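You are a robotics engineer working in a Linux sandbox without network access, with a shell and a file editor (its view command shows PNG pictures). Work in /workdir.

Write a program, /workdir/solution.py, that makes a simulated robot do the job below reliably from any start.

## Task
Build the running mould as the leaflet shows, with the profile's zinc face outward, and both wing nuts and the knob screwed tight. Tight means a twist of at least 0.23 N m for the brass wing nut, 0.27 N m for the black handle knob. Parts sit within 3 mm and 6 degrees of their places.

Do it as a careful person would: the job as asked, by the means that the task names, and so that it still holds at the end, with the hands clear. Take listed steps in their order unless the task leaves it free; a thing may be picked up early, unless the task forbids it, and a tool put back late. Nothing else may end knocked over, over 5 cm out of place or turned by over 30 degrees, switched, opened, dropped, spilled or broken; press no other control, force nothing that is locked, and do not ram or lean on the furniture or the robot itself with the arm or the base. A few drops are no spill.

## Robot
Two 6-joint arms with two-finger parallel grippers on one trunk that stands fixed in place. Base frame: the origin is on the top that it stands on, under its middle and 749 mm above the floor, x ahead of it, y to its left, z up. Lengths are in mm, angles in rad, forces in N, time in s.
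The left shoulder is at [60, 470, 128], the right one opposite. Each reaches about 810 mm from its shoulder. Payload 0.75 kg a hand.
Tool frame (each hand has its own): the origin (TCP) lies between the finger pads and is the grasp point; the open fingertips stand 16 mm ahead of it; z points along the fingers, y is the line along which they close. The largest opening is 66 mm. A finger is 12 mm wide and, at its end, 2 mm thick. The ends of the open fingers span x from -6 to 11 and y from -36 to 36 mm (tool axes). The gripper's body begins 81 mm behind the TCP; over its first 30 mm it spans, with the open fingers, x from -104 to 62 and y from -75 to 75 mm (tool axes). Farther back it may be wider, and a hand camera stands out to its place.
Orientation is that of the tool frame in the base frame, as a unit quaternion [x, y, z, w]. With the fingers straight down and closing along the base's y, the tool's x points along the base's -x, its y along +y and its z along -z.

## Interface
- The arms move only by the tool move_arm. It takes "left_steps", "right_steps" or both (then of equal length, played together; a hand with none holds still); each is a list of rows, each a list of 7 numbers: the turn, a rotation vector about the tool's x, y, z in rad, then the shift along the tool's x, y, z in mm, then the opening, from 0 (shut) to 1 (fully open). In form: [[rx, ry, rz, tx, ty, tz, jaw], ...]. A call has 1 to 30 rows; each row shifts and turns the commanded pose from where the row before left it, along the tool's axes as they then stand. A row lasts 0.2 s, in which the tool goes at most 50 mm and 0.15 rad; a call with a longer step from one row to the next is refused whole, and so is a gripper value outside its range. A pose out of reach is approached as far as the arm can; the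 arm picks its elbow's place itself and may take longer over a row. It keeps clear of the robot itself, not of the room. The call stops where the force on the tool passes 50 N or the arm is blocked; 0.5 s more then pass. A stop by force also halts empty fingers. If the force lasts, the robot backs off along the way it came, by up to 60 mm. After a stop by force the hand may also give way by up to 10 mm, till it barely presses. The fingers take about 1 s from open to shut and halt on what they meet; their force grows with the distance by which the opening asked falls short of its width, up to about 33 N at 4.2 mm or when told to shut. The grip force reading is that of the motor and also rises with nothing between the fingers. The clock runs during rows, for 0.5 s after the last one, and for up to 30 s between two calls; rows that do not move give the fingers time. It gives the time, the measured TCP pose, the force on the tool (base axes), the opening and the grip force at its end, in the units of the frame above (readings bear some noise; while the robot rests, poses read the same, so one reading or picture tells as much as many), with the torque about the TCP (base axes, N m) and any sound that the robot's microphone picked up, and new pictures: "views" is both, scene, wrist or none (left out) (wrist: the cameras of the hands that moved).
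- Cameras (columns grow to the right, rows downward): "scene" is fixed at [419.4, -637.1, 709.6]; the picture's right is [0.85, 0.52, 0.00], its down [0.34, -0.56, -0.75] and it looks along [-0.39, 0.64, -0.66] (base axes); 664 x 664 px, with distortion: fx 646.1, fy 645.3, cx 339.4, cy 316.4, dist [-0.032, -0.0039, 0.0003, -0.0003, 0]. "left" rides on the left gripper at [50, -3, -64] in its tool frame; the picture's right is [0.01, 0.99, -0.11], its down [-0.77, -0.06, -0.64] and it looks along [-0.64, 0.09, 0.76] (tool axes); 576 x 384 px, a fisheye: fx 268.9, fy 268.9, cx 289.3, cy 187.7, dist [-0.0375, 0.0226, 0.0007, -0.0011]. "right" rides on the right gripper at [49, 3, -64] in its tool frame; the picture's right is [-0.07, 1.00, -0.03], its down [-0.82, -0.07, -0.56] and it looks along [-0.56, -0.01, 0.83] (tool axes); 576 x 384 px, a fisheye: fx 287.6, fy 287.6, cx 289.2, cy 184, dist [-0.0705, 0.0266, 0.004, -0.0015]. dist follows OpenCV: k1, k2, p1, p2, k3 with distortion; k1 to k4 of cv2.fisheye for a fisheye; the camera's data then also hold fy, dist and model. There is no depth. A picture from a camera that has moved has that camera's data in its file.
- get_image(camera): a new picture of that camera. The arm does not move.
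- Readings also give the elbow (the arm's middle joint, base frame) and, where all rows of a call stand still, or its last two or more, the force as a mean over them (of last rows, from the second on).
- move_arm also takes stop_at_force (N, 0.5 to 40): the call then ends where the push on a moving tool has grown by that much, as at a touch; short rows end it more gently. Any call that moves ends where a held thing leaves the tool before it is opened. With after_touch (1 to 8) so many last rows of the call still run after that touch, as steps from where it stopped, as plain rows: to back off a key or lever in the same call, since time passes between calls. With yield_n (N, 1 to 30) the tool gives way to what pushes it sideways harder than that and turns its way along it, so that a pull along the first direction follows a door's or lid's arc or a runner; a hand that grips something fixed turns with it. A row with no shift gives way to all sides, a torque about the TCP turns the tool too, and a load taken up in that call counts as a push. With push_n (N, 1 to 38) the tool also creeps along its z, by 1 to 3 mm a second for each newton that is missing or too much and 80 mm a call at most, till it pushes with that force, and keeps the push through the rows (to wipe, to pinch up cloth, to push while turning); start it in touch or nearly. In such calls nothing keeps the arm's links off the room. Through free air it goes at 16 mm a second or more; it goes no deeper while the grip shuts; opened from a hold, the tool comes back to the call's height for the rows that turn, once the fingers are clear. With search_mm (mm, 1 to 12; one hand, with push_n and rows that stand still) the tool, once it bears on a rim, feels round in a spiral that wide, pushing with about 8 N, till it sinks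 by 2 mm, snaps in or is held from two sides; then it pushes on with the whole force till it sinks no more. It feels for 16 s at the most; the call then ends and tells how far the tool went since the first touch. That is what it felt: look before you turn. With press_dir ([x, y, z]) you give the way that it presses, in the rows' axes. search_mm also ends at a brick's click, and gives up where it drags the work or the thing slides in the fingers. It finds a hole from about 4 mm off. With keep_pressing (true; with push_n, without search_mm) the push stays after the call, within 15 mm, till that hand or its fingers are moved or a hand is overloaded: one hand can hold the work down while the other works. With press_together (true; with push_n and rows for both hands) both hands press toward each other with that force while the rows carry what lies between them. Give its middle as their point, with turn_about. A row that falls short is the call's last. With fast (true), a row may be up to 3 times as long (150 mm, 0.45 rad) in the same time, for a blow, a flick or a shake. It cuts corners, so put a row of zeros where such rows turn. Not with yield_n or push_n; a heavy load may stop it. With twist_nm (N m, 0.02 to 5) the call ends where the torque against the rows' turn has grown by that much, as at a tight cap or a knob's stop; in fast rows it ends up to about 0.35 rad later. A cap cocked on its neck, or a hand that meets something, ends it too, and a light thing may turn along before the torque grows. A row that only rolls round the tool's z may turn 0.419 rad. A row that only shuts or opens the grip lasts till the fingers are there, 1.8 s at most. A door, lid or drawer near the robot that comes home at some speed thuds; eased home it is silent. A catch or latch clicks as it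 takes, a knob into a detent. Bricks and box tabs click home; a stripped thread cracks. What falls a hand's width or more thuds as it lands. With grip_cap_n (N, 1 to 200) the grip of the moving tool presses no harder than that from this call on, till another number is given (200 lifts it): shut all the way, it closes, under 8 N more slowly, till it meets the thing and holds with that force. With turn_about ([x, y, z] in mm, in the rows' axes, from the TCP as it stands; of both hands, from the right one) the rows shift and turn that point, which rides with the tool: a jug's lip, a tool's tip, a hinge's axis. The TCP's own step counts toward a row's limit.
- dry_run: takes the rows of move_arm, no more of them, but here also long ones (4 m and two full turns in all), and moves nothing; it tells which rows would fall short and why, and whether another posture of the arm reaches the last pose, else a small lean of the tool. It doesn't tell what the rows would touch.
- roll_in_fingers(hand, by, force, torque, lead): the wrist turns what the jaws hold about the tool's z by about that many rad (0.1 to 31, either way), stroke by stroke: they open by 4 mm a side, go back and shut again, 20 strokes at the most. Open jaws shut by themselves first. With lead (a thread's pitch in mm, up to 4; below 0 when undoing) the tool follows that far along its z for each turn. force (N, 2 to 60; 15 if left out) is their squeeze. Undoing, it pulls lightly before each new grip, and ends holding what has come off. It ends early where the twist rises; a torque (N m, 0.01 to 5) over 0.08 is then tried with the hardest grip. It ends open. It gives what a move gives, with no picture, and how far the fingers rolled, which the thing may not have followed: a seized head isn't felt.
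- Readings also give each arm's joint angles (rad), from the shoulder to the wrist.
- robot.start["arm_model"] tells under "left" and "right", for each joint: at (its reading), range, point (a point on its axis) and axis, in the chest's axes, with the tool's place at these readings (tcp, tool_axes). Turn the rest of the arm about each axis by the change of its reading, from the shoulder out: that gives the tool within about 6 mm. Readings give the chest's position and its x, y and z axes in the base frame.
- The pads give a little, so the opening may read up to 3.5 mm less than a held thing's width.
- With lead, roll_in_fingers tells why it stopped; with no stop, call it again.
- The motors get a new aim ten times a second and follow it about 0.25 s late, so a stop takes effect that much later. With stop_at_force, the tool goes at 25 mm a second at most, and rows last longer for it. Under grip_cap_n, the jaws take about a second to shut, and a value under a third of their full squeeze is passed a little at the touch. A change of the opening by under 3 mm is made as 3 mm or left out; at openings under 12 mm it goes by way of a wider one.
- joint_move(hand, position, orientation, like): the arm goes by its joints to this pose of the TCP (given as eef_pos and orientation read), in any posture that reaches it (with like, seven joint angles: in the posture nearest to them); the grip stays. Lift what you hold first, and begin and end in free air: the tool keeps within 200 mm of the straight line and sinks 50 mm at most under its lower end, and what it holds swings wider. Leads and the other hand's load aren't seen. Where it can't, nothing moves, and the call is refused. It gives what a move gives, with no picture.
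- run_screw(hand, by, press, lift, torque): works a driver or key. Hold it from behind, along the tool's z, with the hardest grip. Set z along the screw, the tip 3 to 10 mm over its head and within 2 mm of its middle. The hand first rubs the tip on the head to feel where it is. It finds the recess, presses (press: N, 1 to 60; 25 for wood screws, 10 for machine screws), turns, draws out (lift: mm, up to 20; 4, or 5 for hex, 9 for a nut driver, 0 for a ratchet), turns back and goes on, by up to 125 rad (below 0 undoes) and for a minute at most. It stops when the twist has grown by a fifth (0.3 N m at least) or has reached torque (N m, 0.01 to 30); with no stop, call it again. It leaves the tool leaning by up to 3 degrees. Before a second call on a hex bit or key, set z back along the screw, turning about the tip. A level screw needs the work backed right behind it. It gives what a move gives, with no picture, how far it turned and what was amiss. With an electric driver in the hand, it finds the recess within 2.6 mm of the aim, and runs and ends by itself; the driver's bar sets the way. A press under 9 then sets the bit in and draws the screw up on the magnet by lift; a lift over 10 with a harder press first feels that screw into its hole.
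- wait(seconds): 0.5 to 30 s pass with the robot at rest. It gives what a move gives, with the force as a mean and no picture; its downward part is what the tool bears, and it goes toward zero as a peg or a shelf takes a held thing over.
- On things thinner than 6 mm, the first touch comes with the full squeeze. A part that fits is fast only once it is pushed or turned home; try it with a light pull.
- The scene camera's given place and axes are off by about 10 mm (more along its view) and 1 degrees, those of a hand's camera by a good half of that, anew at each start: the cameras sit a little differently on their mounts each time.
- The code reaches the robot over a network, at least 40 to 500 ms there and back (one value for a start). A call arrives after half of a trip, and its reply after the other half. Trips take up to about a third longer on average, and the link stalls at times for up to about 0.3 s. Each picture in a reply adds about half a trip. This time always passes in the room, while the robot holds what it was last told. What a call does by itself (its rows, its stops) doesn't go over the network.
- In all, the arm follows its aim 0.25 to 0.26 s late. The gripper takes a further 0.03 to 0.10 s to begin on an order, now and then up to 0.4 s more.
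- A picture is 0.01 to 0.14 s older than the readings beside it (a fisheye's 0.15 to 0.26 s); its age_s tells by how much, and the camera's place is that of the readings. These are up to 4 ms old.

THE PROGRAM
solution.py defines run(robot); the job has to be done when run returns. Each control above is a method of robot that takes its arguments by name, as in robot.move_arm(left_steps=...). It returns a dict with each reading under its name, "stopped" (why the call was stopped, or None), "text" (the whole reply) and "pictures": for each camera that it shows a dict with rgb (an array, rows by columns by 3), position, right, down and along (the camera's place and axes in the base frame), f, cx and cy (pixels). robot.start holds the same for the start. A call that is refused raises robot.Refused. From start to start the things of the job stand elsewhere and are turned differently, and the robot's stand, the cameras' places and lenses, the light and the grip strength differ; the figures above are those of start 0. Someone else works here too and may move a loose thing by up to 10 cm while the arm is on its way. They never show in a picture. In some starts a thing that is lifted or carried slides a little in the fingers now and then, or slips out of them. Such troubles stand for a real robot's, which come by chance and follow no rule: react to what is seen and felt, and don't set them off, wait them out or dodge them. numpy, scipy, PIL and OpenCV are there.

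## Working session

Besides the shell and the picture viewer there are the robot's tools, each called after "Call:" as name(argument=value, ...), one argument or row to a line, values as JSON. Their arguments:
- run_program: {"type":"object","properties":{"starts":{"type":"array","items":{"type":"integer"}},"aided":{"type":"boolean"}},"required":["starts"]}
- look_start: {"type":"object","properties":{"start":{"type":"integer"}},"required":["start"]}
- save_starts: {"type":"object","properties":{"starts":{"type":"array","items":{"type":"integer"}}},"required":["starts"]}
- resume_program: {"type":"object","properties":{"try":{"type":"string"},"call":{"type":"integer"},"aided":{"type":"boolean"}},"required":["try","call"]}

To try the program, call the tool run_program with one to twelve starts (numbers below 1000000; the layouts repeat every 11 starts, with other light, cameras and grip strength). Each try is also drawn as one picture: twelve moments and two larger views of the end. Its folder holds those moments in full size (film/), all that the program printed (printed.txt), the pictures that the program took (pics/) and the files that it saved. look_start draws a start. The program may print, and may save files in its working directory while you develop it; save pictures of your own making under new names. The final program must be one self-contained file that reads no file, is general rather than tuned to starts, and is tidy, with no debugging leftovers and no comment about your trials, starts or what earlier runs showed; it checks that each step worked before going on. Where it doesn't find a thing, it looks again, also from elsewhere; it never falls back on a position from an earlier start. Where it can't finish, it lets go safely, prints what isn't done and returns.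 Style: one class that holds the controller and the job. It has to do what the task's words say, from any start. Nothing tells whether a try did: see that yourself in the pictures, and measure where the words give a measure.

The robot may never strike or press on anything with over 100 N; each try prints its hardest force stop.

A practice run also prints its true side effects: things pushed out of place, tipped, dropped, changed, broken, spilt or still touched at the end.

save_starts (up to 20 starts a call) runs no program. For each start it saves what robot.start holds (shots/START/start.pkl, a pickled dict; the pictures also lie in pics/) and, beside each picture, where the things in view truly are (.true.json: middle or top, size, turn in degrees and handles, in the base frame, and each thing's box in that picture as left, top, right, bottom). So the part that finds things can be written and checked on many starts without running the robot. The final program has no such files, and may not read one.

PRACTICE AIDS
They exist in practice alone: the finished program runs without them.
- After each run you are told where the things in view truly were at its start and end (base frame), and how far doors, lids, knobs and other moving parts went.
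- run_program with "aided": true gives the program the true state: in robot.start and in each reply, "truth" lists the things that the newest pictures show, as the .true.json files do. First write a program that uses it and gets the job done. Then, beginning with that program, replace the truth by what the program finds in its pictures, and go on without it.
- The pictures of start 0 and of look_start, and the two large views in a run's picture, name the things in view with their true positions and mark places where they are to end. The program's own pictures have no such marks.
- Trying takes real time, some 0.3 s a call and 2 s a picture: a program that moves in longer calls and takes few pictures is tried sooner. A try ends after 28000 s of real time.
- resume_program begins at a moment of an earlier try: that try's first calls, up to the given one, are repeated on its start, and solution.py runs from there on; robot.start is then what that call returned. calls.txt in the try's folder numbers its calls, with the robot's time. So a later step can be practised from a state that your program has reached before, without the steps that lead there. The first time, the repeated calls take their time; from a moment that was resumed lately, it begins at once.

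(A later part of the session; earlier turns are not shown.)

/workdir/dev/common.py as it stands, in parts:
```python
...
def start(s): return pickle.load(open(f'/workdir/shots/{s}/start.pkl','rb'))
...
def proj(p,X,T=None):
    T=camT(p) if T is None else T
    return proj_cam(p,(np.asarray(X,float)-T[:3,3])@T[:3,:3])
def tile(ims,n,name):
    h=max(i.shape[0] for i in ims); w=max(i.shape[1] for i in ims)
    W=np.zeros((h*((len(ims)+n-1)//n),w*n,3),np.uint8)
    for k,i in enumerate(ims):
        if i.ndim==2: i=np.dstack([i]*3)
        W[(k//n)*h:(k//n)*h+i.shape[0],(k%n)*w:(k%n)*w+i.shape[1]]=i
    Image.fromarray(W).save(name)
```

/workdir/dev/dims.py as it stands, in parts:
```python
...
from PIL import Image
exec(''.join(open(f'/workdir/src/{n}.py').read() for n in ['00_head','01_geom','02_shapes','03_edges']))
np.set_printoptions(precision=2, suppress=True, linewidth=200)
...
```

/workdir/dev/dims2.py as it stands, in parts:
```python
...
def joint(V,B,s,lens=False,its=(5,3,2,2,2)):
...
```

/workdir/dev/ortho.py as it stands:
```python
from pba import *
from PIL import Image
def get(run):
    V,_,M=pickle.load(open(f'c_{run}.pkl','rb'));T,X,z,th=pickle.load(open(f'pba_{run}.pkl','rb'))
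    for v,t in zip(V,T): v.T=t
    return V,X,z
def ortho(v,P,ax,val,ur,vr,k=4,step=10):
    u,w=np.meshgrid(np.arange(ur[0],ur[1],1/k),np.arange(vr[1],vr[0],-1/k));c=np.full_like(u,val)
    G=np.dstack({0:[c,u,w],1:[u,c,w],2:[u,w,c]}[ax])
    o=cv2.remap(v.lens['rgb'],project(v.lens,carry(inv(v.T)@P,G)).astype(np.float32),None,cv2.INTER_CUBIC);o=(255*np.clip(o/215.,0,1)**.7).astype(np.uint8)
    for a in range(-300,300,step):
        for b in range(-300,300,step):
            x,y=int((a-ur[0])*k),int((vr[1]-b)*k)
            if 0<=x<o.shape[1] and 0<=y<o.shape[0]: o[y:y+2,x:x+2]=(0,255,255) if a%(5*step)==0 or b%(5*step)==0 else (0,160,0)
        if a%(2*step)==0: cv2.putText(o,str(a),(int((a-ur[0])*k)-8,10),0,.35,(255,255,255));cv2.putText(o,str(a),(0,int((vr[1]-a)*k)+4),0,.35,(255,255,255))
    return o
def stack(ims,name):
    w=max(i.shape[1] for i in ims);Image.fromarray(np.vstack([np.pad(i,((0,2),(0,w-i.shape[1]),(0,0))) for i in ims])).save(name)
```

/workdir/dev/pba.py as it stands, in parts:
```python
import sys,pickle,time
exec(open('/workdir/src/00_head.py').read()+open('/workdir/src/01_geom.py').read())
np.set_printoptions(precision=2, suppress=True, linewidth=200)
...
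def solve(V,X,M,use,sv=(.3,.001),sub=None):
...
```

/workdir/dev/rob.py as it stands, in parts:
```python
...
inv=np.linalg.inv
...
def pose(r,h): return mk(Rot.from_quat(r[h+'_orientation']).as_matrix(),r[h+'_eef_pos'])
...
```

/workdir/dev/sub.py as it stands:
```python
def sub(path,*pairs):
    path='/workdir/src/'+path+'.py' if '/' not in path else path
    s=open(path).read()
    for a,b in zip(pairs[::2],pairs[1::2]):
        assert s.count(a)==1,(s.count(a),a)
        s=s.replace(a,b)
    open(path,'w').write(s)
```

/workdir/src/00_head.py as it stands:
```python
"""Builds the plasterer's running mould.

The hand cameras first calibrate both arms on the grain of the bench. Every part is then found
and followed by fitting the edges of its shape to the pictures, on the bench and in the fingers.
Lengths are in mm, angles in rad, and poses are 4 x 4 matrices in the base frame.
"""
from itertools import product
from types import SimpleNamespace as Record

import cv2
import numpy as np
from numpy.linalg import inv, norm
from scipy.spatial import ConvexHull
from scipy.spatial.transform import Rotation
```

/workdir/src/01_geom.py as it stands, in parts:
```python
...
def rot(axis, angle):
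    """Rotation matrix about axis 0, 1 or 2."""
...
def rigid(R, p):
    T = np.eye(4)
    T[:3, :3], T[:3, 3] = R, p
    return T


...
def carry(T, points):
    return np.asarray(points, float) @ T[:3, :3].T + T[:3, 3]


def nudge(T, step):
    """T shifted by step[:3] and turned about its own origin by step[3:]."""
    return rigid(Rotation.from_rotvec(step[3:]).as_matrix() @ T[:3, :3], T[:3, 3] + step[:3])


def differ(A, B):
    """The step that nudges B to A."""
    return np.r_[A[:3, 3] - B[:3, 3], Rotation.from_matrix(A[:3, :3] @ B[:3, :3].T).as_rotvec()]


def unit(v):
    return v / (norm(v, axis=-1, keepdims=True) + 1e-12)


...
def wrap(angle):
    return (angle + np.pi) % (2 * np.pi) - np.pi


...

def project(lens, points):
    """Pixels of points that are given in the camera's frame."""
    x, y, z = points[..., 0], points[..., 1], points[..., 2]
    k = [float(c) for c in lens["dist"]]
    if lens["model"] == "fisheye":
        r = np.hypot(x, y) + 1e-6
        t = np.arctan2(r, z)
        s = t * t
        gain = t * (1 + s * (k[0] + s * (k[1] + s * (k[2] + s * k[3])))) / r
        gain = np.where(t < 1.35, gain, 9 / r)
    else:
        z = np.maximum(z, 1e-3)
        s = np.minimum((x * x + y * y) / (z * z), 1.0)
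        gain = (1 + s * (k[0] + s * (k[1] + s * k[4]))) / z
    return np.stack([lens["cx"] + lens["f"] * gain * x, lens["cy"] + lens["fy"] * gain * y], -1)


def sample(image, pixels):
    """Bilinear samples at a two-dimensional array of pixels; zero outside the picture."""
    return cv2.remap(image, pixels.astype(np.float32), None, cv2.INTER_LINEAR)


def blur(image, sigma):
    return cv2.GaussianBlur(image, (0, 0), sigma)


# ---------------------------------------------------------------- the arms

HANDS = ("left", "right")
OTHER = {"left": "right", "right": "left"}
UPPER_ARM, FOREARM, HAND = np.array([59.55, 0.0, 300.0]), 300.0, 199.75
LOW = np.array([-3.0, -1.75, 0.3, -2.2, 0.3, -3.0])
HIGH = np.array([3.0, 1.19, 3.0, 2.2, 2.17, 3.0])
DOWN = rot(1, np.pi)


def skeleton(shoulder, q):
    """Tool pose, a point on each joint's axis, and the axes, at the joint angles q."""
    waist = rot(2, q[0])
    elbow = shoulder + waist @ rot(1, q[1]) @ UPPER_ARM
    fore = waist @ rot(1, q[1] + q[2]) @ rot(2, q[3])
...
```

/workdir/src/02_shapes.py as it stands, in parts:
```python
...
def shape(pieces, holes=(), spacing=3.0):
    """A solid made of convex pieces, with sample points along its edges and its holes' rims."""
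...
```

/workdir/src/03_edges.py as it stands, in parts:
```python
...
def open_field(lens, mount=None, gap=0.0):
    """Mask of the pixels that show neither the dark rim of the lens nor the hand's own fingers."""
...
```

View /workdir/runs/006_start7/film.png

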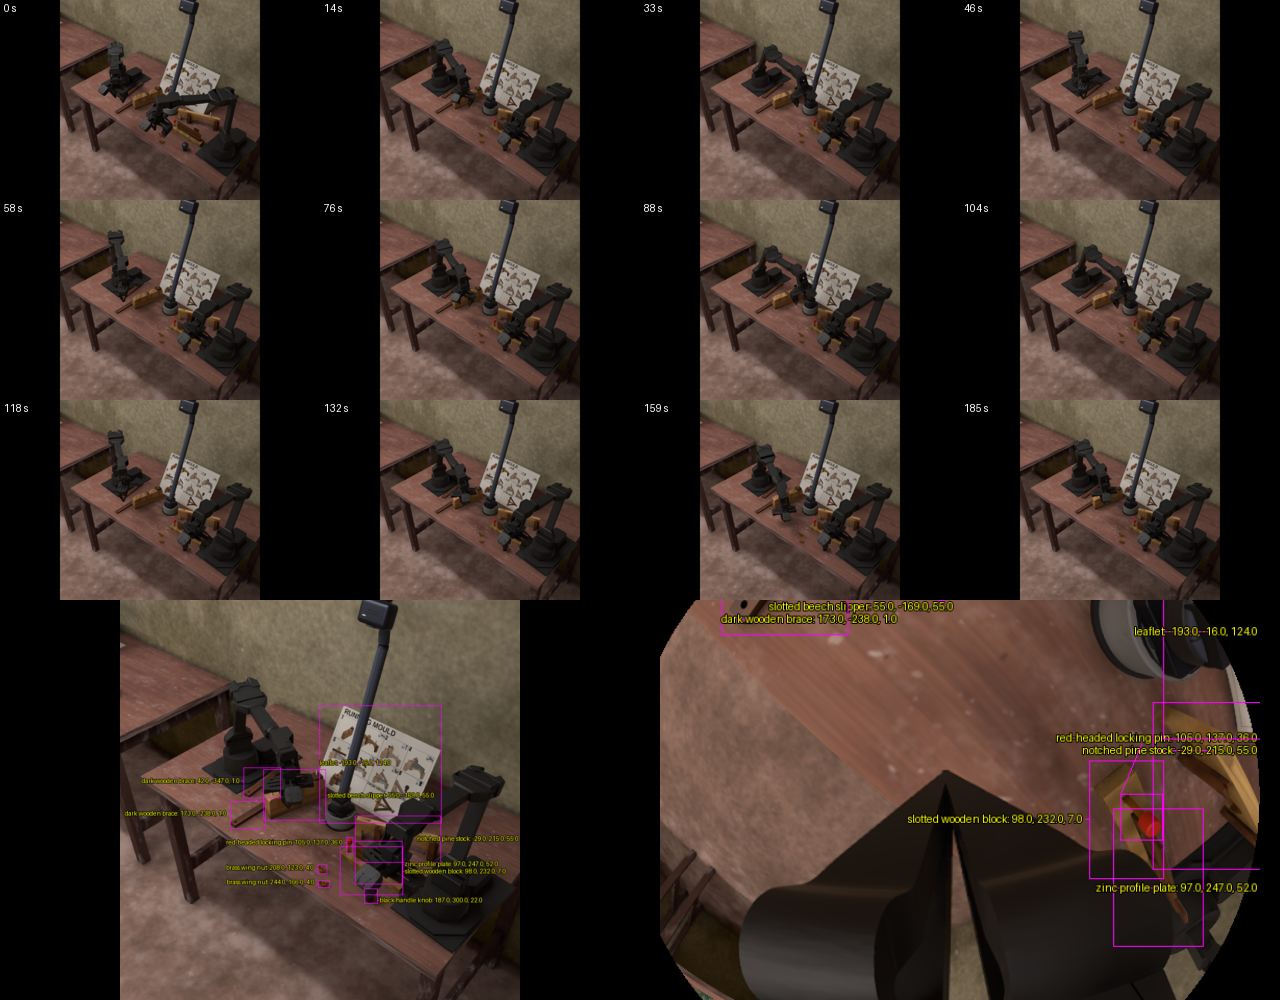

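```bash
cd /workdir
cp -r src src_old && sed -i 's#/workdir/src/#/workdir/src_old/#g' dev/pba.py dev/dims.py
python3 - <<'E'
import re
p='/workdir/src/01_geom.py';s=open(p).read()
s=s[:s.index('def project')]+'''def project(lens, points):
    """Pixels, in a hand's fisheye, of points that are given in its frame."""
    x, y, z = points[..., 0], points[..., 1], points[..., 2]
    k = [float(c) for c in lens["dist"]]
    r = np.hypot(x, y) + 1e-6
    t = np.arctan2(r, z)
    s = t * t
    gain = np.where(t < 1.35, t * (1 + s * (k[0] + s * (k[1] + s * (k[2] + s * k[3])))), 9) / r
    return np.stack([lens["cx"] + lens["f"] * gain * x, lens["cy"] + lens["fy"] * gain * y], -1)


def pixels_of(view, points):
    return project(view.lens, (points - view.T[:3, 3].astype(points.dtype)) @ view.T[:3, :3].astype(points.dtype))


def camera_pose(lens):
    u, _, v = np.linalg.svd(np.array([lens["right"], lens["down"], lens["along"]]).T)
    return rigid(u @ v, lens["position"])


def sample(image, pixels):
    """Bilinear samples at a two-dimensional array of pixels; zero outside the picture."""
    return cv2.remap(image, pixels.astype(np.float32), None, cv2.INTER_LINEAR)


def blur(image, sigma):
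    return cv2.GaussianBlur(image, (0, 0), sigma)


def level_grid(low, high, z, step):
    """Points of a level rectangle; x runs along the columns."""
    x, y = np.meshgrid(np.arange(low[0], high[0], step), np.arange(low[1], high[1], step))
    return np.dstack([x, y, np.full(x.shape, z)]).astype(np.float32)


# ---------------------------------------------------------------- an arm, in its shoulder's frame

UPPER_ARM, FOREARM, HAND = np.array([59.55, 0.0, 300.0]), 300.0, 199.75
LOW = np.array([-3.0, -1.75, 0.4, -2.2, 0.3, -3.0])
HIGH = np.array([3.0, 1.18, 3.0, 2.2, 2.15, 3.0])
SAG = np.array([0, 2.2, 3.0, 12.0, 12.0, 0]) / 1000      # rad per N m
SLACK = np.array([16, 28, 0, 20, 0, 20]) / 1000          # a turn that gets a joint past its friction
DOWN = rot(1, np.pi)


def skeleton(q):
    """Tool pose, a point on each joint's axis, and the axes, at the joint angles q."""
    waist = rot(2, q[0])
    elbow = waist @ rot(1, q[1]) @ UPPER_ARM
    fore = waist @ rot(1, q[1] + q[2]) @ rot(2, q[3])
    wrist = elbow + FOREARM * fore[:, 2]
    tool = fore @ rot(1, q[4]) @ rot(2, q[5])
    points = np.array([0 * elbow, 0 * elbow, elbow, wrist, wrist, wrist])
    axes = np.array([waist[:, 2], waist[:, 1], waist[:, 1], fore[:, 2], fore[:, 1], tool[:, 2]])
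    return rigid(tool, wrist + HAND * tool[:, 2]), points, axes


def forward(q):
    return skeleton(q)[0]


def inverse(T):
    """Elbow-up joint angles of a tool pose; the arm is stretched toward one out of reach."""
    wrist = T[:3, 3] - HAND * T[:3, 2]
    upper, crook = norm(UPPER_ARM), np.arctan2(UPPER_ARM[0], UPPER_ARM[2])
    bend = np.arccos(np.clip((wrist @ wrist - upper**2 - FOREARM**2) / (2 * upper * FOREARM), -1, 1))
    waist = np.arctan2(wrist[1], wrist[0])
    lean = np.arctan2(norm(wrist[:2]), wrist[2])
    lean -= np.arctan2(FOREARM * np.sin(bend), upper + FOREARM * np.cos(bend))
    M = (rot(2, waist) @ rot(1, lean + bend)).T @ T[:3, :3]
    return np.array([waist, lean - crook, bend + crook, np.arctan2(M[1, 2], M[0, 2]),
                     np.arccos(np.clip(M[2, 2], -1, 1)), np.arctan2(M[2, 1], -M[2, 0])])


def weight_torque(q, load=0.0):
    """Torque (N m) on each joint from the arm's weight and a load (kg) in the fingers."""
    T, points, axes = skeleton(q)
    masses = ((2, 0.8, 0.6 * points[2]), (3, 0.75, 0.45 * points[2] + 0.55 * points[3]),
              (6, 0.9, carry(T, (-10, 0, -120))), (6, load, T[:3, 3]))
    torque = np.zeros(6)
    for n, mass, centre in masses:
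        lever = centre - points[:n]
        torque[:n] += 9.81e-3 * mass * (lever[:, 0] * axes[:n, 1] - lever[:, 1] * axes[:n, 0])
    return torque


# Balls (x, y, z, radius) that cover a shut finger and the rest of the hand, in the tool's frame, and the mast.
FINGER_BALLS = np.array([(0.5, 1.5, 13, 2.7), (6.5, 1.5, 13, 2.7), (0, 3, 5, 4), (8, 3, 5, 4), (0, 5, -7, 6),
                         (10, 5, -7, 6), (1, 8, -22, 9), (12, 8, -22, 9), (7, 14, -44, 21), (7, 18, -64, 26),
                         (0, 20, -100, 28)])
PALM_BALLS = np.array([(0, 50, -105, 28), (0, -50, -105, 28), (54, 0, -70, 20), (42, 0, -98, 22), (0, 0, -115, 38),
                       (-55, 0, -125, 25), (-88, 0, -112, 35), (0, 0, -160, 40), (0, 0, -200, 48)], float)
MAST_BALLS = np.array([(0, 0, z, 52) for z in (0, 25, 50)] + [(-0.28 * (z - 60), 0, z, 32) for z in range(90, 700, 30)])


def arm_balls(q, gap):
    """Balls that cover the hand and, as the last ten, the forearm and the upper arm."""
    T, (_, _, elbow, wrist, _, _), _ = skeleton(q)
    finger = FINGER_BALLS + (0, gap / 2, 0, 0)
    hand = np.vstack([finger, finger * (1, -1, 1, 1), PALM_BALLS])
    hand[:, :3] = carry(T, hand[:, :3])
    share = np.arange(6)[:, None] / 6
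    links = np.vstack([elbow + share * (wrist - elbow), (1 - share[1:5]) * elbow])
    return np.vstack([hand, np.hstack([links, np.full((10, 1), 44)])])


'''
open(p,'w').write(s)
E
cat > dev/mast.py <<'E'
from dims import *
exec(open('/workdir/src/01_geom.py').read())
from common import start,camT,proj
ims=[]
for s in (7,2,5,9):
    S=start(s);p=S['pictures']['scene'];im=(255*(p['rgb']/255)**.6).astype(np.uint8).copy();B=[MAST_BALLS]
    for h,y in(('left',470),('right',-470)):
        T=rigid(Rotation.from_quat(S[h+'_orientation']).as_matrix(),np.array(S[h+'_eef_pos'])-[60,y,128]);b=arm_balls(inverse(T),66);b[:,:3]+=[60,y,128];B.append(b)
    for b in np.vstack(B): cv2.circle(im,proj(p,b[:3]).astype(int),int(b[3]*p['f']/((b[:3]-p['position'])@p['along'])),(0,255,255))
    ims.append(im)
tile(ims,2,'a.png')
E
cd dev && python3 mast.py
```

```text
(no output)
```

View /workdir/dev/a.png

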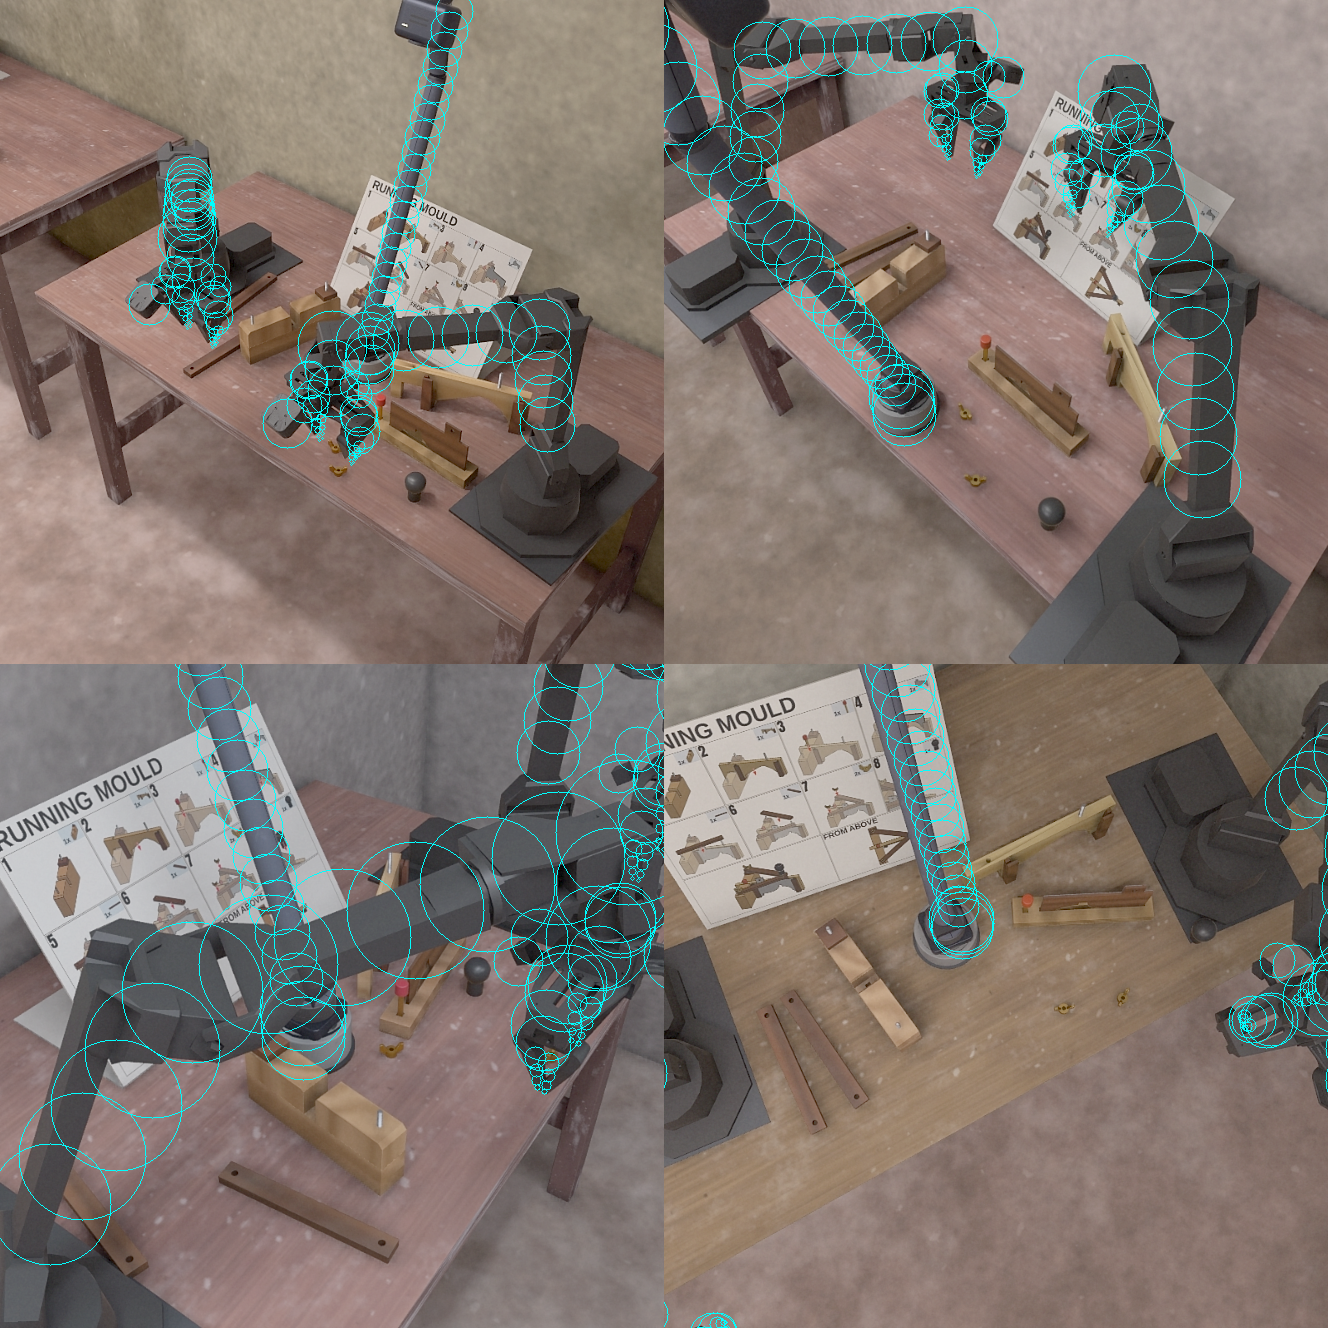

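```bash
cd /workdir/dev && cat > mos.py <<'E'
from dims import *
V,X,z=get('004_start10');V=V[1:]
u,w=np.meshgrid(np.arange(650,-650,-1.),np.arange(260,-260,-1.));out=[]
for h in (0,65):
    G=np.dstack([w,u,0*u+h]);A=np.zeros(u.shape+(3,));W=np.zeros(u.shape)+1e-20
    for v in V:
        m=open_field(v.lens,X[v.hand],66);px=project(v.lens,carry(inv(v.T),G));d=G-v.T[:3,3];k=sample(m,px)*(-d[...,2]/norm(d,axis=2)).clip(0)**8*(v.T[2,3]>200)
        A+=k[...,None]*sample(v.lens['rgb'],px);W+=k
    o=(255*(A/W[...,None]/200).clip(0,1)**.5).astype(np.uint8)
    for x in range(-250,260,50):
        for y in range(-600,650,50): o[259-x:261-x,649-y:651-y]=(0,255,255) if x%100==0 and y%100==0 else (0,160,0)
    out.append(o)
stack(out,'a.png')
E
python3 mos.py
```

```text
(no output)
```

View /workdir/dev/a.png

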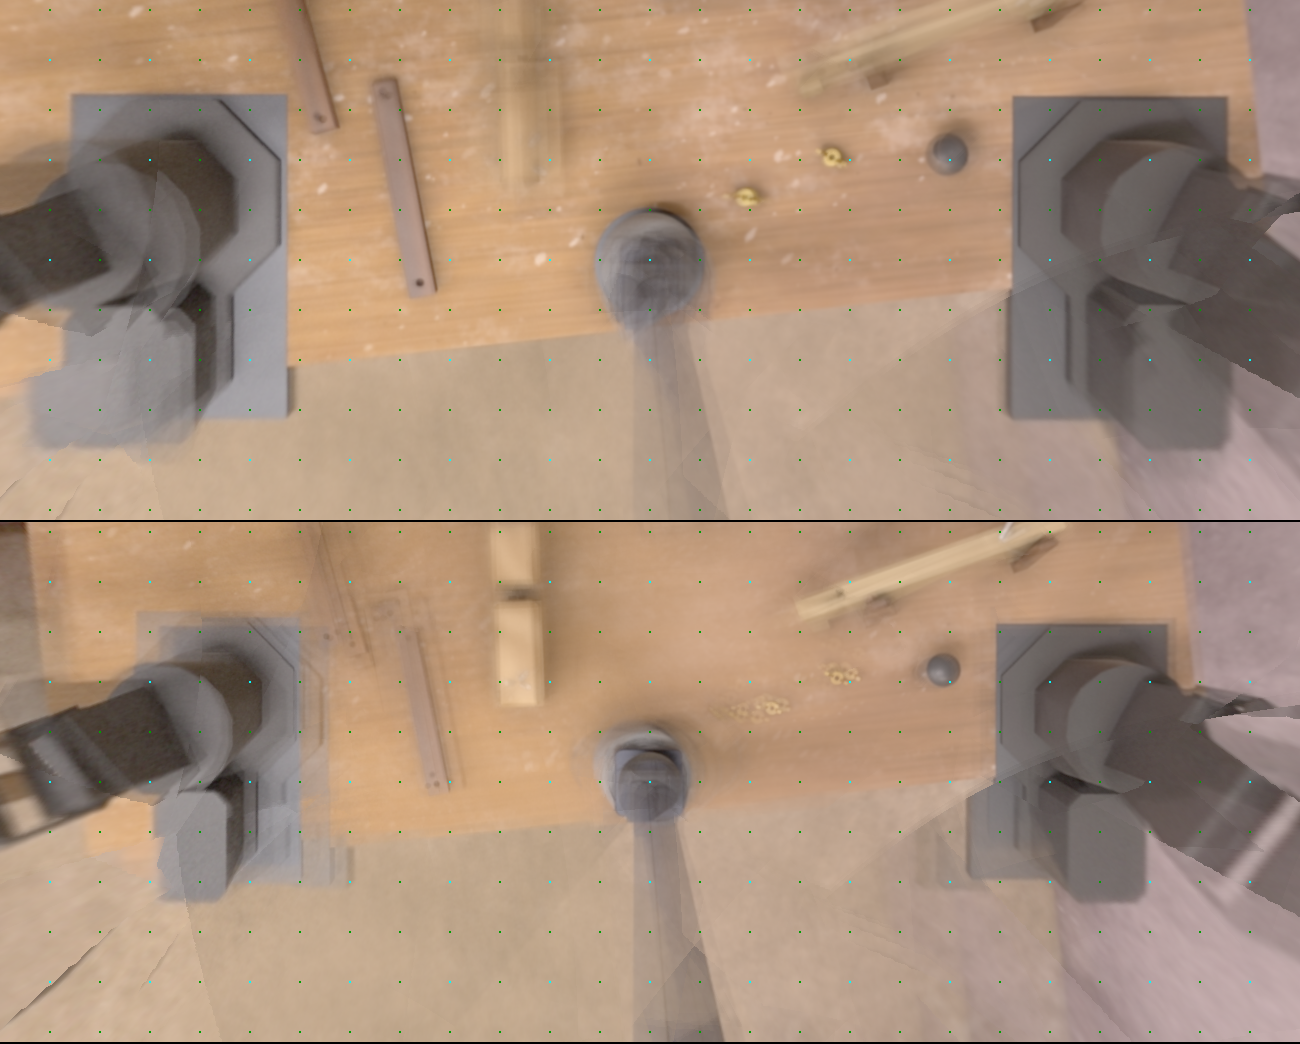

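```bash
cd /workdir && cat dev/sub.py && python3 - <<'E'
import sys;sys.path.insert(0,'/workdir/dev')
from sub import sub
sub('00_head','from scipy.spatial.transform','from scipy.spatial.distance import cdist\nfrom scipy.spatial.transform')
sub('02_shapes','''    return Record(planes=planes, points=rows[:, 0], tangents=rows[:, 1], normals=rows[:, 2:],
                  rounded=np.array(rounded), low=corners.min(0), high=corners.max(0), pieces=pieces)
''','''    spots = rows[np.unique(rows[:, 0] // (4 * spacing), axis=0, return_index=True)[1], 0]
    return Record(pieces=pieces, planes=planes, points=rows[:, 0], tangents=rows[:, 1], normals=rows[:, 2:],
                  rounded=np.array(rounded), spots=spots, low=corners.min(0), high=corners.max(0),
                  boxes=np.array([(piece.min(0), piece.max(0)) for piece in pieces]))


def resized(solid, scale):
    lengths = {key: scale * getattr(solid, key) for key in ("points", "spots", "low", "high", "boxes")}
    return Record(**{**vars(solid), **lengths, "planes": [planes * (1, 1, 1, scale) for planes in solid.planes]})


def middle(thing):
    return carry(thing.pose, (thing.solid.low + thing.solid.high) / 2)


def distance_to(thing, points):
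    """Distance of each point from the boxes round a thing's pieces."""
    local = ((points - thing.pose[:3, 3]) @ thing.pose[:3, :3])[:, None]
    outside = np.maximum(thing.solid.boxes[:, 0] - local, local - thing.solid.boxes[:, 1])
    return (norm(outside.clip(0), axis=2) + outside.max(2).clip(None, 0)).min(1)
''',
'''FINGERS = {side''','''ARM_BASE = shape([box((-100, 100), (-45, 45), (-128, -120)), box((-72, 72), (-72, 72), (-128, -120)),
                  box((-58, 58), (-58, 58), (-128, 35)), box((-182, 0), (-42, 42), (-128, -50))], spacing=50)
FINGERS = {side''')
E
cat > src/04_calib.py <<'E'
# ---------------------------------------------------------------- calibration on the bench's grain

# Spread of an arm's errors: joint zeros, give under weight, the camera's seat, the shoulder's seat.
ERROR_SPREAD = np.array([[0.015] * 3 + [0.04] * 3, [0.005] * 6, [5] * 3 + [0.006] * 3, [3] * 3 + [0.005, 0.005, 1e-6]])


def grain_marks(view):
    """Distinct marks in a view of the bench: where they seem to lie, their looks, and the rays to them."""
    corner = view.T[:2, 3] - 420
    grid = level_grid(corner, corner + 840, 0, 1)
    pixels = pixels_of(view, grid)
    grain = sample(blur(np.log(view.lens["rgb"].mean(2, dtype=np.float32) + 8), 0.7), pixels)
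    grain -= blur(grain, 10)
    usable = cv2.erode(sample(view.mask, pixels) * (np.abs(grain) < 0.4), np.ones((13, 13)))
    usable[view.T[2, 3] < 0.4 * norm(grid - view.T[:3, 3], axis=2)] = 0
    picture = np.clip(128 + 500 * grain, 0, 255).astype(np.uint8)
    marks, looks = cv2.SIFT_create(contrastThreshold=0.02).detectAndCompute(picture, usable)
    best = sorted((i for i, mark in enumerate(marks) if mark.size < 14), key=lambda i: -marks[i].response)[:700]
    places = np.array([(*(marks[i].pt + corner - 0.25), 0) for i in best]).reshape(-1, 3)
    return Record(places=places, looks=looks[best] if best else None, rays=unit(carry(inv(view.T), places)),
                  angles=np.radians([marks[i].angle for i in best]))


def shared_marks(a, b):
    """The rays of two views to the marks that both show, or None."""
    if min(len(a.places), len(b.places)) < 10:
        return None
    pairs = [(x.queryIdx, x.trainIdx) for x, y in cv2.BFMatcher().knnMatch(a.looks, b.looks, 2)
             if x.distance < 0.8 * y.distance]
    i, j = np.array(pairs, int).reshape(-1, 2).T
    likely = (norm(a.places[i] - b.places[j], axis=1) < 110) & (np.abs(wrap(a.angles[i] - b.angles[j])) < 0.4)
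    i, j = i[likely], j[likely]
    if len(i) < 8:
        return None
    agree = cv2.findHomography(a.places[i, :2], b.places[j, :2], cv2.RANSAC, 2)[1].ravel() > 0
    return (a.rays[i[agree][:80]], b.rays[j[agree][:80]]) if agree.sum() >= 8 else None


def landing(view, rays, bench):
    """Where rays meet the bench, how that changes with the camera's pose, and a pixel's size there."""
    rays = rays @ view.T[:3, :3].T
    length = (bench - view.T[2, 3]) / rays[:, 2]
    lever = rays * length[:, None]
    shift = np.dstack([np.tile(np.eye(2), (len(rays), 1, 1)), -rays[:, :2] / rays[:, 2:]])
    size = length / view.lens["f"] / np.abs(rays[:, 2])**0.5
    return view.T[:2, 3] + lever[:, :2], np.dstack([shift, np.cross(lever[:, None], shift)]), size


def true_joints(errors, q, load=0.0):
    return q + errors[0] + errors[1] * weight_torque(q, load)


def true_camera(arm, errors, q):
    """The camera's pose at the joint readings q, and how it changes with each of the arm's errors."""
    base = nudge(arm.shoulder, errors[3])
    tool, points, axes = skeleton(true_joints(errors, q))
    camera = tool @ nudge(arm.bracket, errors[2])
    joints = np.hstack([np.cross(axes, camera[:3, 3] - points), axes]).T
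    shoulder = np.eye(6)
    shoulder[:3, 3:] = np.cross(np.eye(3), camera[:3, 3]).T
    return base @ camera, np.hstack([joints, joints * weight_torque(q), np.kron(np.eye(2), tool[:3, :3]), shoulder])


def add_rows(system, columns, rates, misses):
    """Adds weighted rows, rates @ step = misses, to the normal equations in system."""
    system[np.ix_(columns, np.r_[columns, -1])] += rates.T @ np.column_stack([rates, misses])


def adjust(arms, views, links):
    """Finds the arms' errors and the views' poses; returns the bench's height and the marks that lie on it."""
    count, bench = 6 * len(views) + 24 * len(arms) + 1, 0.0
    slots = {arm.name: 6 * len(views) + 24 * k + np.arange(24) for k, arm in enumerate(arms)}
    trust = 1 / np.repeat([0.35, 0.001], 3)
    for doubt in (60, 30, 15, 8, 4, 2, 1, 0.6, 0.5, 0.5, 0.5):
        system, marks = np.zeros((count, count + 1)), [np.zeros((0, 2))]
        for i, j, rays in links:
            (p, one, a), (q, two, b) = landing(views[i], rays[0], bench), landing(views[j], rays[1], bench)
            size = np.hypot(a, b)
            one[:, :, 2] -= (p - q) * ((a / size)**2 / (views[i].T[2, 3] - bench))[:, None]
            two[:, :, 2] += (p - q) * ((b / size)**2 / (views[j].T[2, 3] - bench))[:, None]
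            off = norm(p - q, axis=1) / size
            weight = 1 / (1 + (off / (2 * doubt))**2) / max(0.35, doubt / 2) / size
            rates = np.dstack([one, -two, (two - one)[:, :, 2]]) * weight[:, None, None]
            add_rows(system, np.r_[6 * i:6 * i + 6, 6 * j:6 * j + 6, count - 1], rates.reshape(-1, 13),
                     ((q - p) * weight[:, None]).ravel())
            if np.median(off) < 1:
                marks.append(p[off < 1])
        for k, view in enumerate(views):
            camera, rates = true_camera(view.arm, view.arm.errors, view.q)
            add_rows(system, np.r_[6 * k:6 * k + 6, slots[view.arm.name]],
                     np.hstack([np.eye(6), -rates]) * trust[:, None], differ(camera, view.T) * trust)
        for arm in arms:
            add_rows(system, slots[arm.name], np.diag(1 / ERROR_SPREAD.ravel()), -(arm.errors / ERROR_SPREAD).ravel())
        add_rows(system, [count - 1], np.array([[0.1]]), [-0.1 * bench])
        step = np.linalg.solve(system[:, :-1], system[:, -1])
        bench += step[-1]
        for k, view in enumerate(views):
            view.T = nudge(view.T, step[6 * k:6 * k + 6])
        for arm in arms:
            arm.errors = arm.errors + step[slots[arm.name]].reshape(4, 6)
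            arm.mount, arm.base = nudge(arm.bracket, arm.errors[2]), nudge(arm.shoulder, arm.errors[3])
    return bench, np.vstack(marks)


E
cat > src/10_motion.py <<'E'
class MouldBuilder:
    """The controller of both arms, and the job."""

    def __init__(self, robot):
        self.robot, self.reply = robot, robot.start
        self.random = np.random.default_rng(0)
        self.arms = [self.new_arm("left", 1), self.new_arm("right", -1)]
        self.fixtures = [Record(solid=ARM_BASE, pose=arm.shoulder) for arm in self.arms]
        self.parts, self.mould = [], []
        self.bench, self.bench_outline, self.scale = 0.0, None, 1.0

    def new_arm(self, name, side):
        shoulder = at(60, 470 * side, 128)
        arm = Record(name=name, shoulder=shoulder, base=shoulder, mirror=np.array([-side, 1, 1, -side, 1, -side]),
                     errors=np.zeros((4, 6)), lead=SLACK / 3, opening=OPEN, held=None, grip=None, load=0.0)
        arm.aim = self.reading(arm)
        arm.q = self.joints(arm)
        arm.bracket = arm.mount = inv(arm.aim) @ camera_pose(self.reply["pictures"][name])
        return arm

    # ------------------------------------------------------------ readings

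    def other(self, arm):
        return self.arms[arm is self.arms[0]]

    def reading(self, arm):
        turn = Rotation.from_quat(self.reply[arm.name + "_orientation"]).as_matrix()
        return rigid(turn, self.reply[arm.name + "_eef_pos"])

    def joints(self, arm):
        return true_joints(arm.errors, inverse(inv(arm.shoulder) @ self.reading(arm)), arm.load)

    def tool(self, arm):
        return arm.base @ forward(self.joints(arm))

    def gap(self, arm):
        return self.reply[arm.name + "_finger_gap"]

    # ------------------------------------------------------------ planning

    def posture(self, arm, tool):
        """Joint angles that bring the tool to a pose, or None."""
        q = inverse(inv(arm.base) @ tool)
        return q if self.allowed(arm, q) else None

    def allowed(self, arm, q):
        return all(np.all((LOW < angles) & (angles < HIGH)) for angles in (q, q - arm.errors[0]))

    def balls(self, arm, q, gap=None):
        balls = arm_balls(q, max(self.gap(arm), arm.opening) if gap is None else gap)
        balls[:, :3] = carry(arm.base, balls[:, :3])
        return balls

    def room(self, balls, skip=(), others=MAST_BALLS):
        """Least distance of the balls from other balls and from all things but those to skip."""
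        distance = (cdist(balls[:, :3], others[:, :3]) - others[:, 3]).min(1)
        for thing in self.fixtures + self.parts:
            if not among(thing, skip):
                distance = np.minimum(distance, distance_to(thing, balls[:, :3]))
        return (distance - balls[:, 3]).min()

    def clearance(self, arm, q):
        """Least distance of an arm and its load from everything else."""
        balls, other = self.balls(arm, q), self.other(arm)
        balls, upper_arm = balls[:-4], balls[-4:]
        if arm.held:
            balls = np.vstack([cloud(arm.held.solid, arm.base @ forward(q) @ arm.grip), balls])
        own = (cdist(balls[:-6, :3], upper_arm[:, :3]) - upper_arm[:, 3] - balls[:-6, 3:]).min()
        others = np.vstack([MAST_BALLS, self.balls(other, other.q) + (0, 0, 0, 15)])
        return min(own, (balls[:, 2] - balls[:, 3]).min() - self.bench, self.room(balls, [arm.held], others))

    def route(self, arm, goal):
        """Postures that lead to the goal with room to spare, or None."""
        ends = [(q, self.clearance(arm, q) - 1) for q in (arm.q, goal)]

        def free(a, b):
            shares = np.linspace(0, 1, 3 + int(stride(b - a) / 15))
            for q in a + (b - a) * self.random.permutation(shares)[:, None]:
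                if self.clearance(arm, q) < min(MARGIN, *(room + 0.08 * stride(q - end) for end, room in ends)):
                    return False
            return True

        if free(arm.q, goal):
            return [goal]
        near = [[arm.q], [goal]]
        for attempt in range(240):
            side = attempt % 2
            end = near[side][0]
            raised = inverse(at(z=self.random.uniform(20, 60 + 2 * attempt)) @ forward(end))
            via = raised + self.random.normal(size=6) * min(0.004 * attempt, 0.4) * (1, 1, 1, 1, 1, 2)
            if self.allowed(arm, via) and free(end, via):
                for partner in near[1 - side][:1] + near[1 - side][1:][-6:]:
                    if free(via, partner):
                        return [partner, via, goal] if side else [via, partner, goal]
                near[side].append(via)
        return None

    # ------------------------------------------------------------ motion

    def command(self, arm, q):
        """The pose to ask for, so that the joints come to rest at q."""
        return arm.shoulder @ forward(q - arm.errors[0] - (arm.errors[1] + SAG) * weight_torque(q, arm.load))

    def play(self, arm, postures, **options):
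        """Runs one row for each posture; returns why that was stopped, or None."""
        for first in range(0, len(postures), 30):
            batch = postures[first:first + 30]
            aims = [arm.aim] + [self.command(arm, q) for q in batch]
            steps = [differ(inv(a) @ b, np.eye(4)) for a, b in zip(aims, aims[1:])]
            rows = [[*step[3:].tolist(), *step[:3].tolist(), arm.opening / OPEN] for step in steps]
            self.reply = self.robot.move_arm(**{arm.name + "_steps": rows}, **options)
            arm.q, arm.aim = batch[-1], aims[-1]
            if arm.held:
                arm.held.pose = self.tool(arm) @ arm.grip
            if self.reply["stopped"]:
                arm.q = min(batch, key=lambda q: stride(q - arm.lead - self.joints(arm)))
                arm.aim = self.command(arm, arm.q)
                return self.reply["stopped"]
        return None

    def sweep(self, arm, a, b):
        """Rows from one posture to another that begin and end gently."""
        tools = [forward(q) for q in np.linspace(a, b, 9)]
        steps = np.array([differ(one, two) for one, two in zip(tools, tools[1:])])
        count = 8 * max(norm(steps[:, :3], axis=1).max() / (22 if arm.held else 34), norm(steps[:, 3:], axis=1).max() / 0.135)
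        pace = np.r_[0.3, 0.7, np.ones(max(0, int(count) - 1)), 0.7, 0.3]
        return list(a + (b - a) * (pace.cumsum() / pace.sum())[:, None])

    def glide(self, arm, postures):
        rows = []
        for a, b in zip([arm.q] + postures, postures):
            rows += self.sweep(arm, a, b) + [b] if stride(b - a) > 0 else [b]
        if self.play(arm, rows + rows[-1:]):
            self.resync(arm)
            raise RuntimeError(f"the {arm.name} arm was stopped on its way")

    def travel(self, arm, goal):
        route = self.route(arm, goal)
        if route is None:
            raise RuntimeError(f"the {arm.name} arm finds no free way")
        self.glide(arm, route)

    def resync(self, arm):
        """Makes the robot's commanded pose known again, in free air."""
        aim = self.command(arm, arm.q)
        try:
            self.reply = self.robot.joint_move(hand=arm.name, position=aim[:3, 3].tolist(),
                                               orientation=Rotation.from_matrix(aim[:3, :3]).as_quat().tolist(),
                                               like=self.reply[arm.name + "_joint angles"])
            arm.aim = aim
        except self.robot.Refused:
            pass

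    def park(self, arm):
        if stride(arm.q - PARKED * arm.mirror) > 0:
            self.travel(arm, PARKED * arm.mirror)

E
python3 - <<'E'
import sys;sys.path.insert(0,'/workdir/dev')
from sub import sub
sub('01_geom','''DOWN = rot(1, np.pi)
''','''PARKED = np.array([0, -0.4, 1.6, 0, 1.8, 0])
OPEN, MARGIN = 66.0, 18.0                                # the jaws' widest opening; room to keep on the way
DOWN = rot(1, np.pi)
''','''def weight_torque''','''def stride(turns):
    """About how far the hand goes for these turns of the joints."""
    return norm(turns * (450, 450, 350, 200, 200, 130))


def weight_torque''')
sub('02_shapes','''def distance_to''','''def among(thing, things):
    return any(thing is other for other in things)


def cloud(solid, pose):
    """Small balls along a solid's edges."""
    return np.hstack([carry(pose, solid.spots), np.ones((len(solid.spots), 1))])


def distance_to''')
E
cat > dev/design.py <<'E'
exec(''.join(open(f'/workdir/src/{n}.py').read() for n in ['00_head','01_geom','02_shapes','03_edges','04_calib','10_motion']))
from common import start
m=MouldBuilder(Record(start=start(0)));L,R=m.arms;L.q=PARKED*L.mirror;lens=m.reply['pictures']['right'];mask=open_field(lens,R.mount,66)
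rng=np.random.default_rng(0)
def safe(q):
    b=m.balls(R,q);x,z,r=b[:,0],b[:,2],b[:,3]
    d=np.minimum.reduce([z-130,np.maximum((x+85)*.82+z*.57,z-275),np.maximum((300-x)*.82+z*.57,z-275)])-r
    return min(d[:-4].min(),m.clearance(R,q))
G=level_grid((-160,-440),(350,60),40,25).reshape(-1,3).astype(float);GB=level_grid((-20,-340),(270,200),0,25).reshape(-1,3).astype(float)
C=[]
while len(C)<2500:
    eye=rng.uniform((-120,-400,230),(350,50,430));tg=rng.uniform((-100,-380,0),(300,100,0));zc=unit(tg-eye)
    if zc[2]>-.72: continue
    xc=unit(np.cross(zc,[0,0,1.]));T=rigid(np.c_[xc,np.cross(zc,xc),zc]@rot(2,rng.uniform(-4,4))@rot(0,-.25),eye);q=m.posture(R,T@inv(R.mount))
    if q is None or q[2]<.7 or q[4]<.5 or abs(q[3])>1.4 or abs(q[5])>2.85 or q[4]>2.08: continue
    q=q.round(2)
    if safe(q)<42: continue
    T,J=true_camera(R,R.errors,q);v=Record(lens=lens,T=T);d=G-T[:3,3];n=norm(d,axis=1)
    cov=(sample(mask,pixels_of(v,G)[None])[0]>0)*np.minimum(1,300/n)**2*(-d[:,2]/n)
    d=GB-T[:3,3];n=norm(d,axis=1);b=((sample(mask,pixels_of(v,GB)[None])[0]>0)*np.minimum(1,330/n)**3).mean()
    if b<.15: continue
    F=np.zeros((6,4));F[:3,:3]=np.eye(3);F[:,3]=np.r_[np.cross([0,0,1],T[:3,3]),0,0,1];J=np.c_[J,F]/np.repeat([.5,.0015],3)[:,None]*min(1,b/.3)
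    C.append((q,cov,J.T@J,T))
W=[]
while len(W)<40:
    q=m.posture(R,rigid(rot(2,rng.uniform(-3,3))@DOWN,rng.uniform((0,-330,20),(280,50,130))))
    if q is None: continue
    A=Record(shoulder=R.shoulder,bracket=np.eye(4));T,J=true_camera(A,R.errors,q);J[:,12:18]=0;F=np.zeros((6,4));F[:3,:3]=np.eye(3);F[:,3]=np.r_[np.cross([0,0,1],T[:3,3]),0,0,1];W.append(np.c_[J,F])
W=np.array(W);Q=sum((w*np.repeat([1,300],3)[:,None]).T@(w*np.repeat([1,300],3)[:,None]) for w in W)/40;Q[12:15,12:15]+=3*np.eye(3)
H0=np.diag(np.r_[1/ERROR_SPREAD.ravel()**2,1e-4,1e-4,1e-2,1])
def score(S): return 30*(1-np.exp(-sum(C[i][1] for i in S)/1.2)).mean()-np.trace(Q@inv(H0+sum(C[i][2] for i in S)))
S=list(range(10))
for it in range(40): k=it%10;S[k]=max(range(len(C)),key=lambda i:score(S[:k]+[i]+S[k+1:]))
P=inv(H0+sum(C[i][2] for i in S));print('tool sd',np.sqrt(np.mean([np.diag(w@P@w.T) for w in W],0))*[1,1,1,57,57,57],'mount',np.sqrt(np.diag(P))[12:15])
print(sum(C[i][1] for i in S).reshape(20,-1)[::2,::2].round(1))
Qs=[PARKED]+[C[i][0] for i in S];D=np.array([[stride(a-b)+100*max(0,40-min(safe(q) for q in np.linspace(a,b,20))) for b in Qs] for a in Qs]);best=None
for t in range(300):
    o=[0]+list(rng.permutation(10)+1)+[0];f=lambda o:D[o[:-1],o[1:]].sum()
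    for _ in range(4):
        for i in range(1,10):
            for j in range(i+1,11): p=o[:i]+o[i:j+1][::-1]+o[j+1:];o=p if f(p)<f(o) else o
    if best is None or f(o)<f(best): best=o
for a,b in zip(best,best[1:]): print(tuple(Qs[b].tolist()),'%.0f'%min(safe(q) for q in np.linspace(Qs[a],Qs[b],30)),C[S[b-1]][3][:3,3].round(),C[S[b-1]][3][:3,2])
for s in range(11):
    m2=MouldBuilder(Record(start=start(s)));print(s,[(a.aim[:3,3].round().tolist(),round(min(safe(q) for q in np.linspace(a.q*a.mirror,PARKED,20))),round(safe(a.q*a.mirror))) for a in m2.arms])
E
cd dev && time python3 design.py
```

```text
def sub(path,*pairs):
    path='/workdir/src/'+path+'.py' if '/' not in path else path
    s=open(path).read()
    for a,b in zip(pairs[::2],pairs[1::2]):
        assert s.count(a)==1,(s.count(a),a)
        s=s.replace(a,b)
    open(path,'w').write(s)
tool sd [0.29 0.35 0.48 0.06 0.04 0.34] mount [0.23 0.34 0.38]
[[1.  2.  2.2 3.  1.8 1.8 2.2 2.4 2.9 2.5 1.6]
 [2.8 3.7 4.  4.9 3.4 3.4 2.8 3.3 3.7 3.  2.3]
 [3.2 4.  4.3 5.3 4.8 4.  4.7 4.5 3.9 3.7 2.6]
 [3.3 4.3 5.1 5.6 5.1 5.3 4.8 5.3 5.1 3.6 2.8]
 [2.8 4.  4.4 5.  4.  5.5 6.4 4.8 5.1 4.1 2.9]
 [2.3 3.9 5.2 5.1 5.5 5.3 6.  5.4 4.9 4.  3.2]
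 [2.6 3.6 4.2 5.7 6.1 5.3 5.3 4.9 4.9 3.8 3.4]
 [2.3 3.3 4.6 5.1 5.1 5.1 5.7 6.2 5.5 4.4 3.2]
 [1.9 2.8 3.2 3.6 3.9 4.6 5.1 5.6 5.1 4.  2.9]
 [2.  2.4 2.8 3.2 3.5 3.4 3.5 4.1 3.2 3.  2.3]]
(0.99, 0.02, 1.54, -0.16, 1.74, -2.26) 82 [ 317. -192.  300.] [-0.52 -0.22 -0.82]
(1.24, 0.6, 0.98, 0.68, 2.01, 1.21) 50 [100. -11. 279.] [-0.16 -0.15 -0.98]
(0.89, 0.12, 1.41, 0.32, 1.42, 2.17) 51 [283. -71. 323.] [ 0.02 -0.23 -0.97]
(1.12, -0.04, 1.7, 0.59, 1.42, 2.57) 79 [153. -69. 306.] [-0.41 -0.28 -0.87]
(1.47, -0.14, 1.8, -0.31, 2.08, 0.15) 62 [  98. -274.  323.] [ 0.39 -0.04 -0.92]
(2.37, -0.16, 1.99, -0.44, 2.04, -1.14) 49 [ -23. -268.  300.] [ 0.22 -0.35 -0.91]
(2.29, -0.85, 2.39, -0.84, 1.35, -2.44) 49 [  28. -258.  325.] [ 0.45  0.12 -0.88]
(1.85, -1.16, 2.49, -0.74, 1.2, -1.46) 61 [ 153. -345.  323.] [-0.07  0.58 -0.81]
(2.39, -0.69, 2.19, -0.33, 1.19, 2.31) 80 [-118. -299.  307.] [ 0.47  0.5  -0.73]
(0.42, -0.99, 2.53, 0.86, 1.76, 0.56) 45 [  30. -358.  290.] [ 0.11  0.57 -0.81]
(0.0, -0.4, 1.6, 0.0, 1.8, 0.0) 50 [  98. -274.  323.] [ 0.39 -0.04 -0.92]
0 [([303.0, 181.0, 238.0], 82, 87), ([338.0, -95.0, 237.0], 55, 58)]
1 [([323.0, 144.0, 237.0], 66, 71), ([334.0, -112.0, 236.0], 57, 62)]
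2 [([313.0, 166.0, 242.0], 77, 82), ([343.0, -76.0, 241.0], 53, 57)]
3 [([403.0, 312.0, 242.0], 42, 42), ([286.0, -21.0, 240.0], 79, 94)]
4 [([321.0, 146.0, 239.0], 68, 74), ([327.0, -132.0, 268.0], 81, 85)]
5 [([304.0, 182.0, 276.0], 100, 109), ([338.0, -95.0, 236.0], 54, 58)]
6 [([342.0, 240.0, 242.0], 57, 57), ([333.0, -113.0, 241.0], 60, 65)]
7 [([360.0, 267.0, 240.0], 42, 42), ([339.0, -92.0, 238.0], 55, 58)]
8 [([312.0, 166.0, 240.0], 77, 82), ([346.0, -69.0, 239.0], 51, 53)]
9 [([320.0, 270.0, 294.0], 105, 105), ([396.0, -472.0, 287.0], 75, 75)]
10 [([327.0, 134.0, 280.0], 89, 92), ([322.0, -142.0, 244.0], 70, 76)]
real	0m8.346s
user	0m8.476s
sys	0m0.140s
```

```bash
cd /workdir && python3 - <<'E'
import sys;sys.path.insert(0,'/workdir/dev')
from sub import sub
sub('04_calib','''# Spread of''','''# Postures of the right arm, mirrored for the left, that show its half of the bench and exercise every joint.
SURVEY = np.array([(0.99, 0.02, 1.54, -0.16, 1.74, -2.26), (1.24, 0.6, 0.98, 0.68, 2.01, 1.21),
                   (0.89, 0.12, 1.41, 0.32, 1.42, 2.17), (1.12, -0.04, 1.7, 0.59, 1.42, 2.57),
                   (1.47, -0.14, 1.8, -0.31, 2.06, 0.15), (2.37, -0.16, 1.99, -0.44, 2.04, -1.14),
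                   (2.29, -0.85, 2.39, -0.84, 1.35, -2.44), (1.85, -1.16, 2.49, -0.74, 1.2, -1.46),
                   (2.39, -0.69, 2.19, -0.33, 1.19, 2.31), (0.42, -0.99, 2.53, 0.86, 1.76, 0.56)])
# Spread of''')
E
cat > src/11_sight.py <<'E'
    # ------------------------------------------------------------ sight

    def look(self, arm):
        lens = self.robot.get_image(camera=arm.name)["pictures"][arm.name]
        q = inverse(inv(arm.shoulder) @ camera_pose(lens) @ inv(arm.bracket))
        tool = arm.base @ forward(true_joints(arm.errors, q, arm.load))
        return Record(arm=arm, lens=lens, q=q, T=tool @ arm.mount, mask=open_field(lens, arm.mount, self.gap(arm)))

    def survey(self):
        views = []
        for arm in self.arms:
            self.resync(arm)
            self.park(arm)
        for arm in self.arms:
            for q in SURVEY * arm.mirror:
                self.glide(arm, [q])
                views.append(self.look(arm))
            self.park(arm)
        return views

E
cat > src/99_run.py <<'E'

def run(robot):
    import pickle
    m = MouldBuilder(robot)
    views = m.survey()
    m.robot = None
    pickle.dump((m.__dict__, views), open("survey.pkl", "wb"))
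E
cat > build.sh <<'E'
#!/bin/sh
cd /workdir && cat src/*.py > solution.py && python3 -c "import ast;ast.parse(open('solution.py').read())"
E
chmod +x build.sh && ./build.sh
```

```text
(no output)
```

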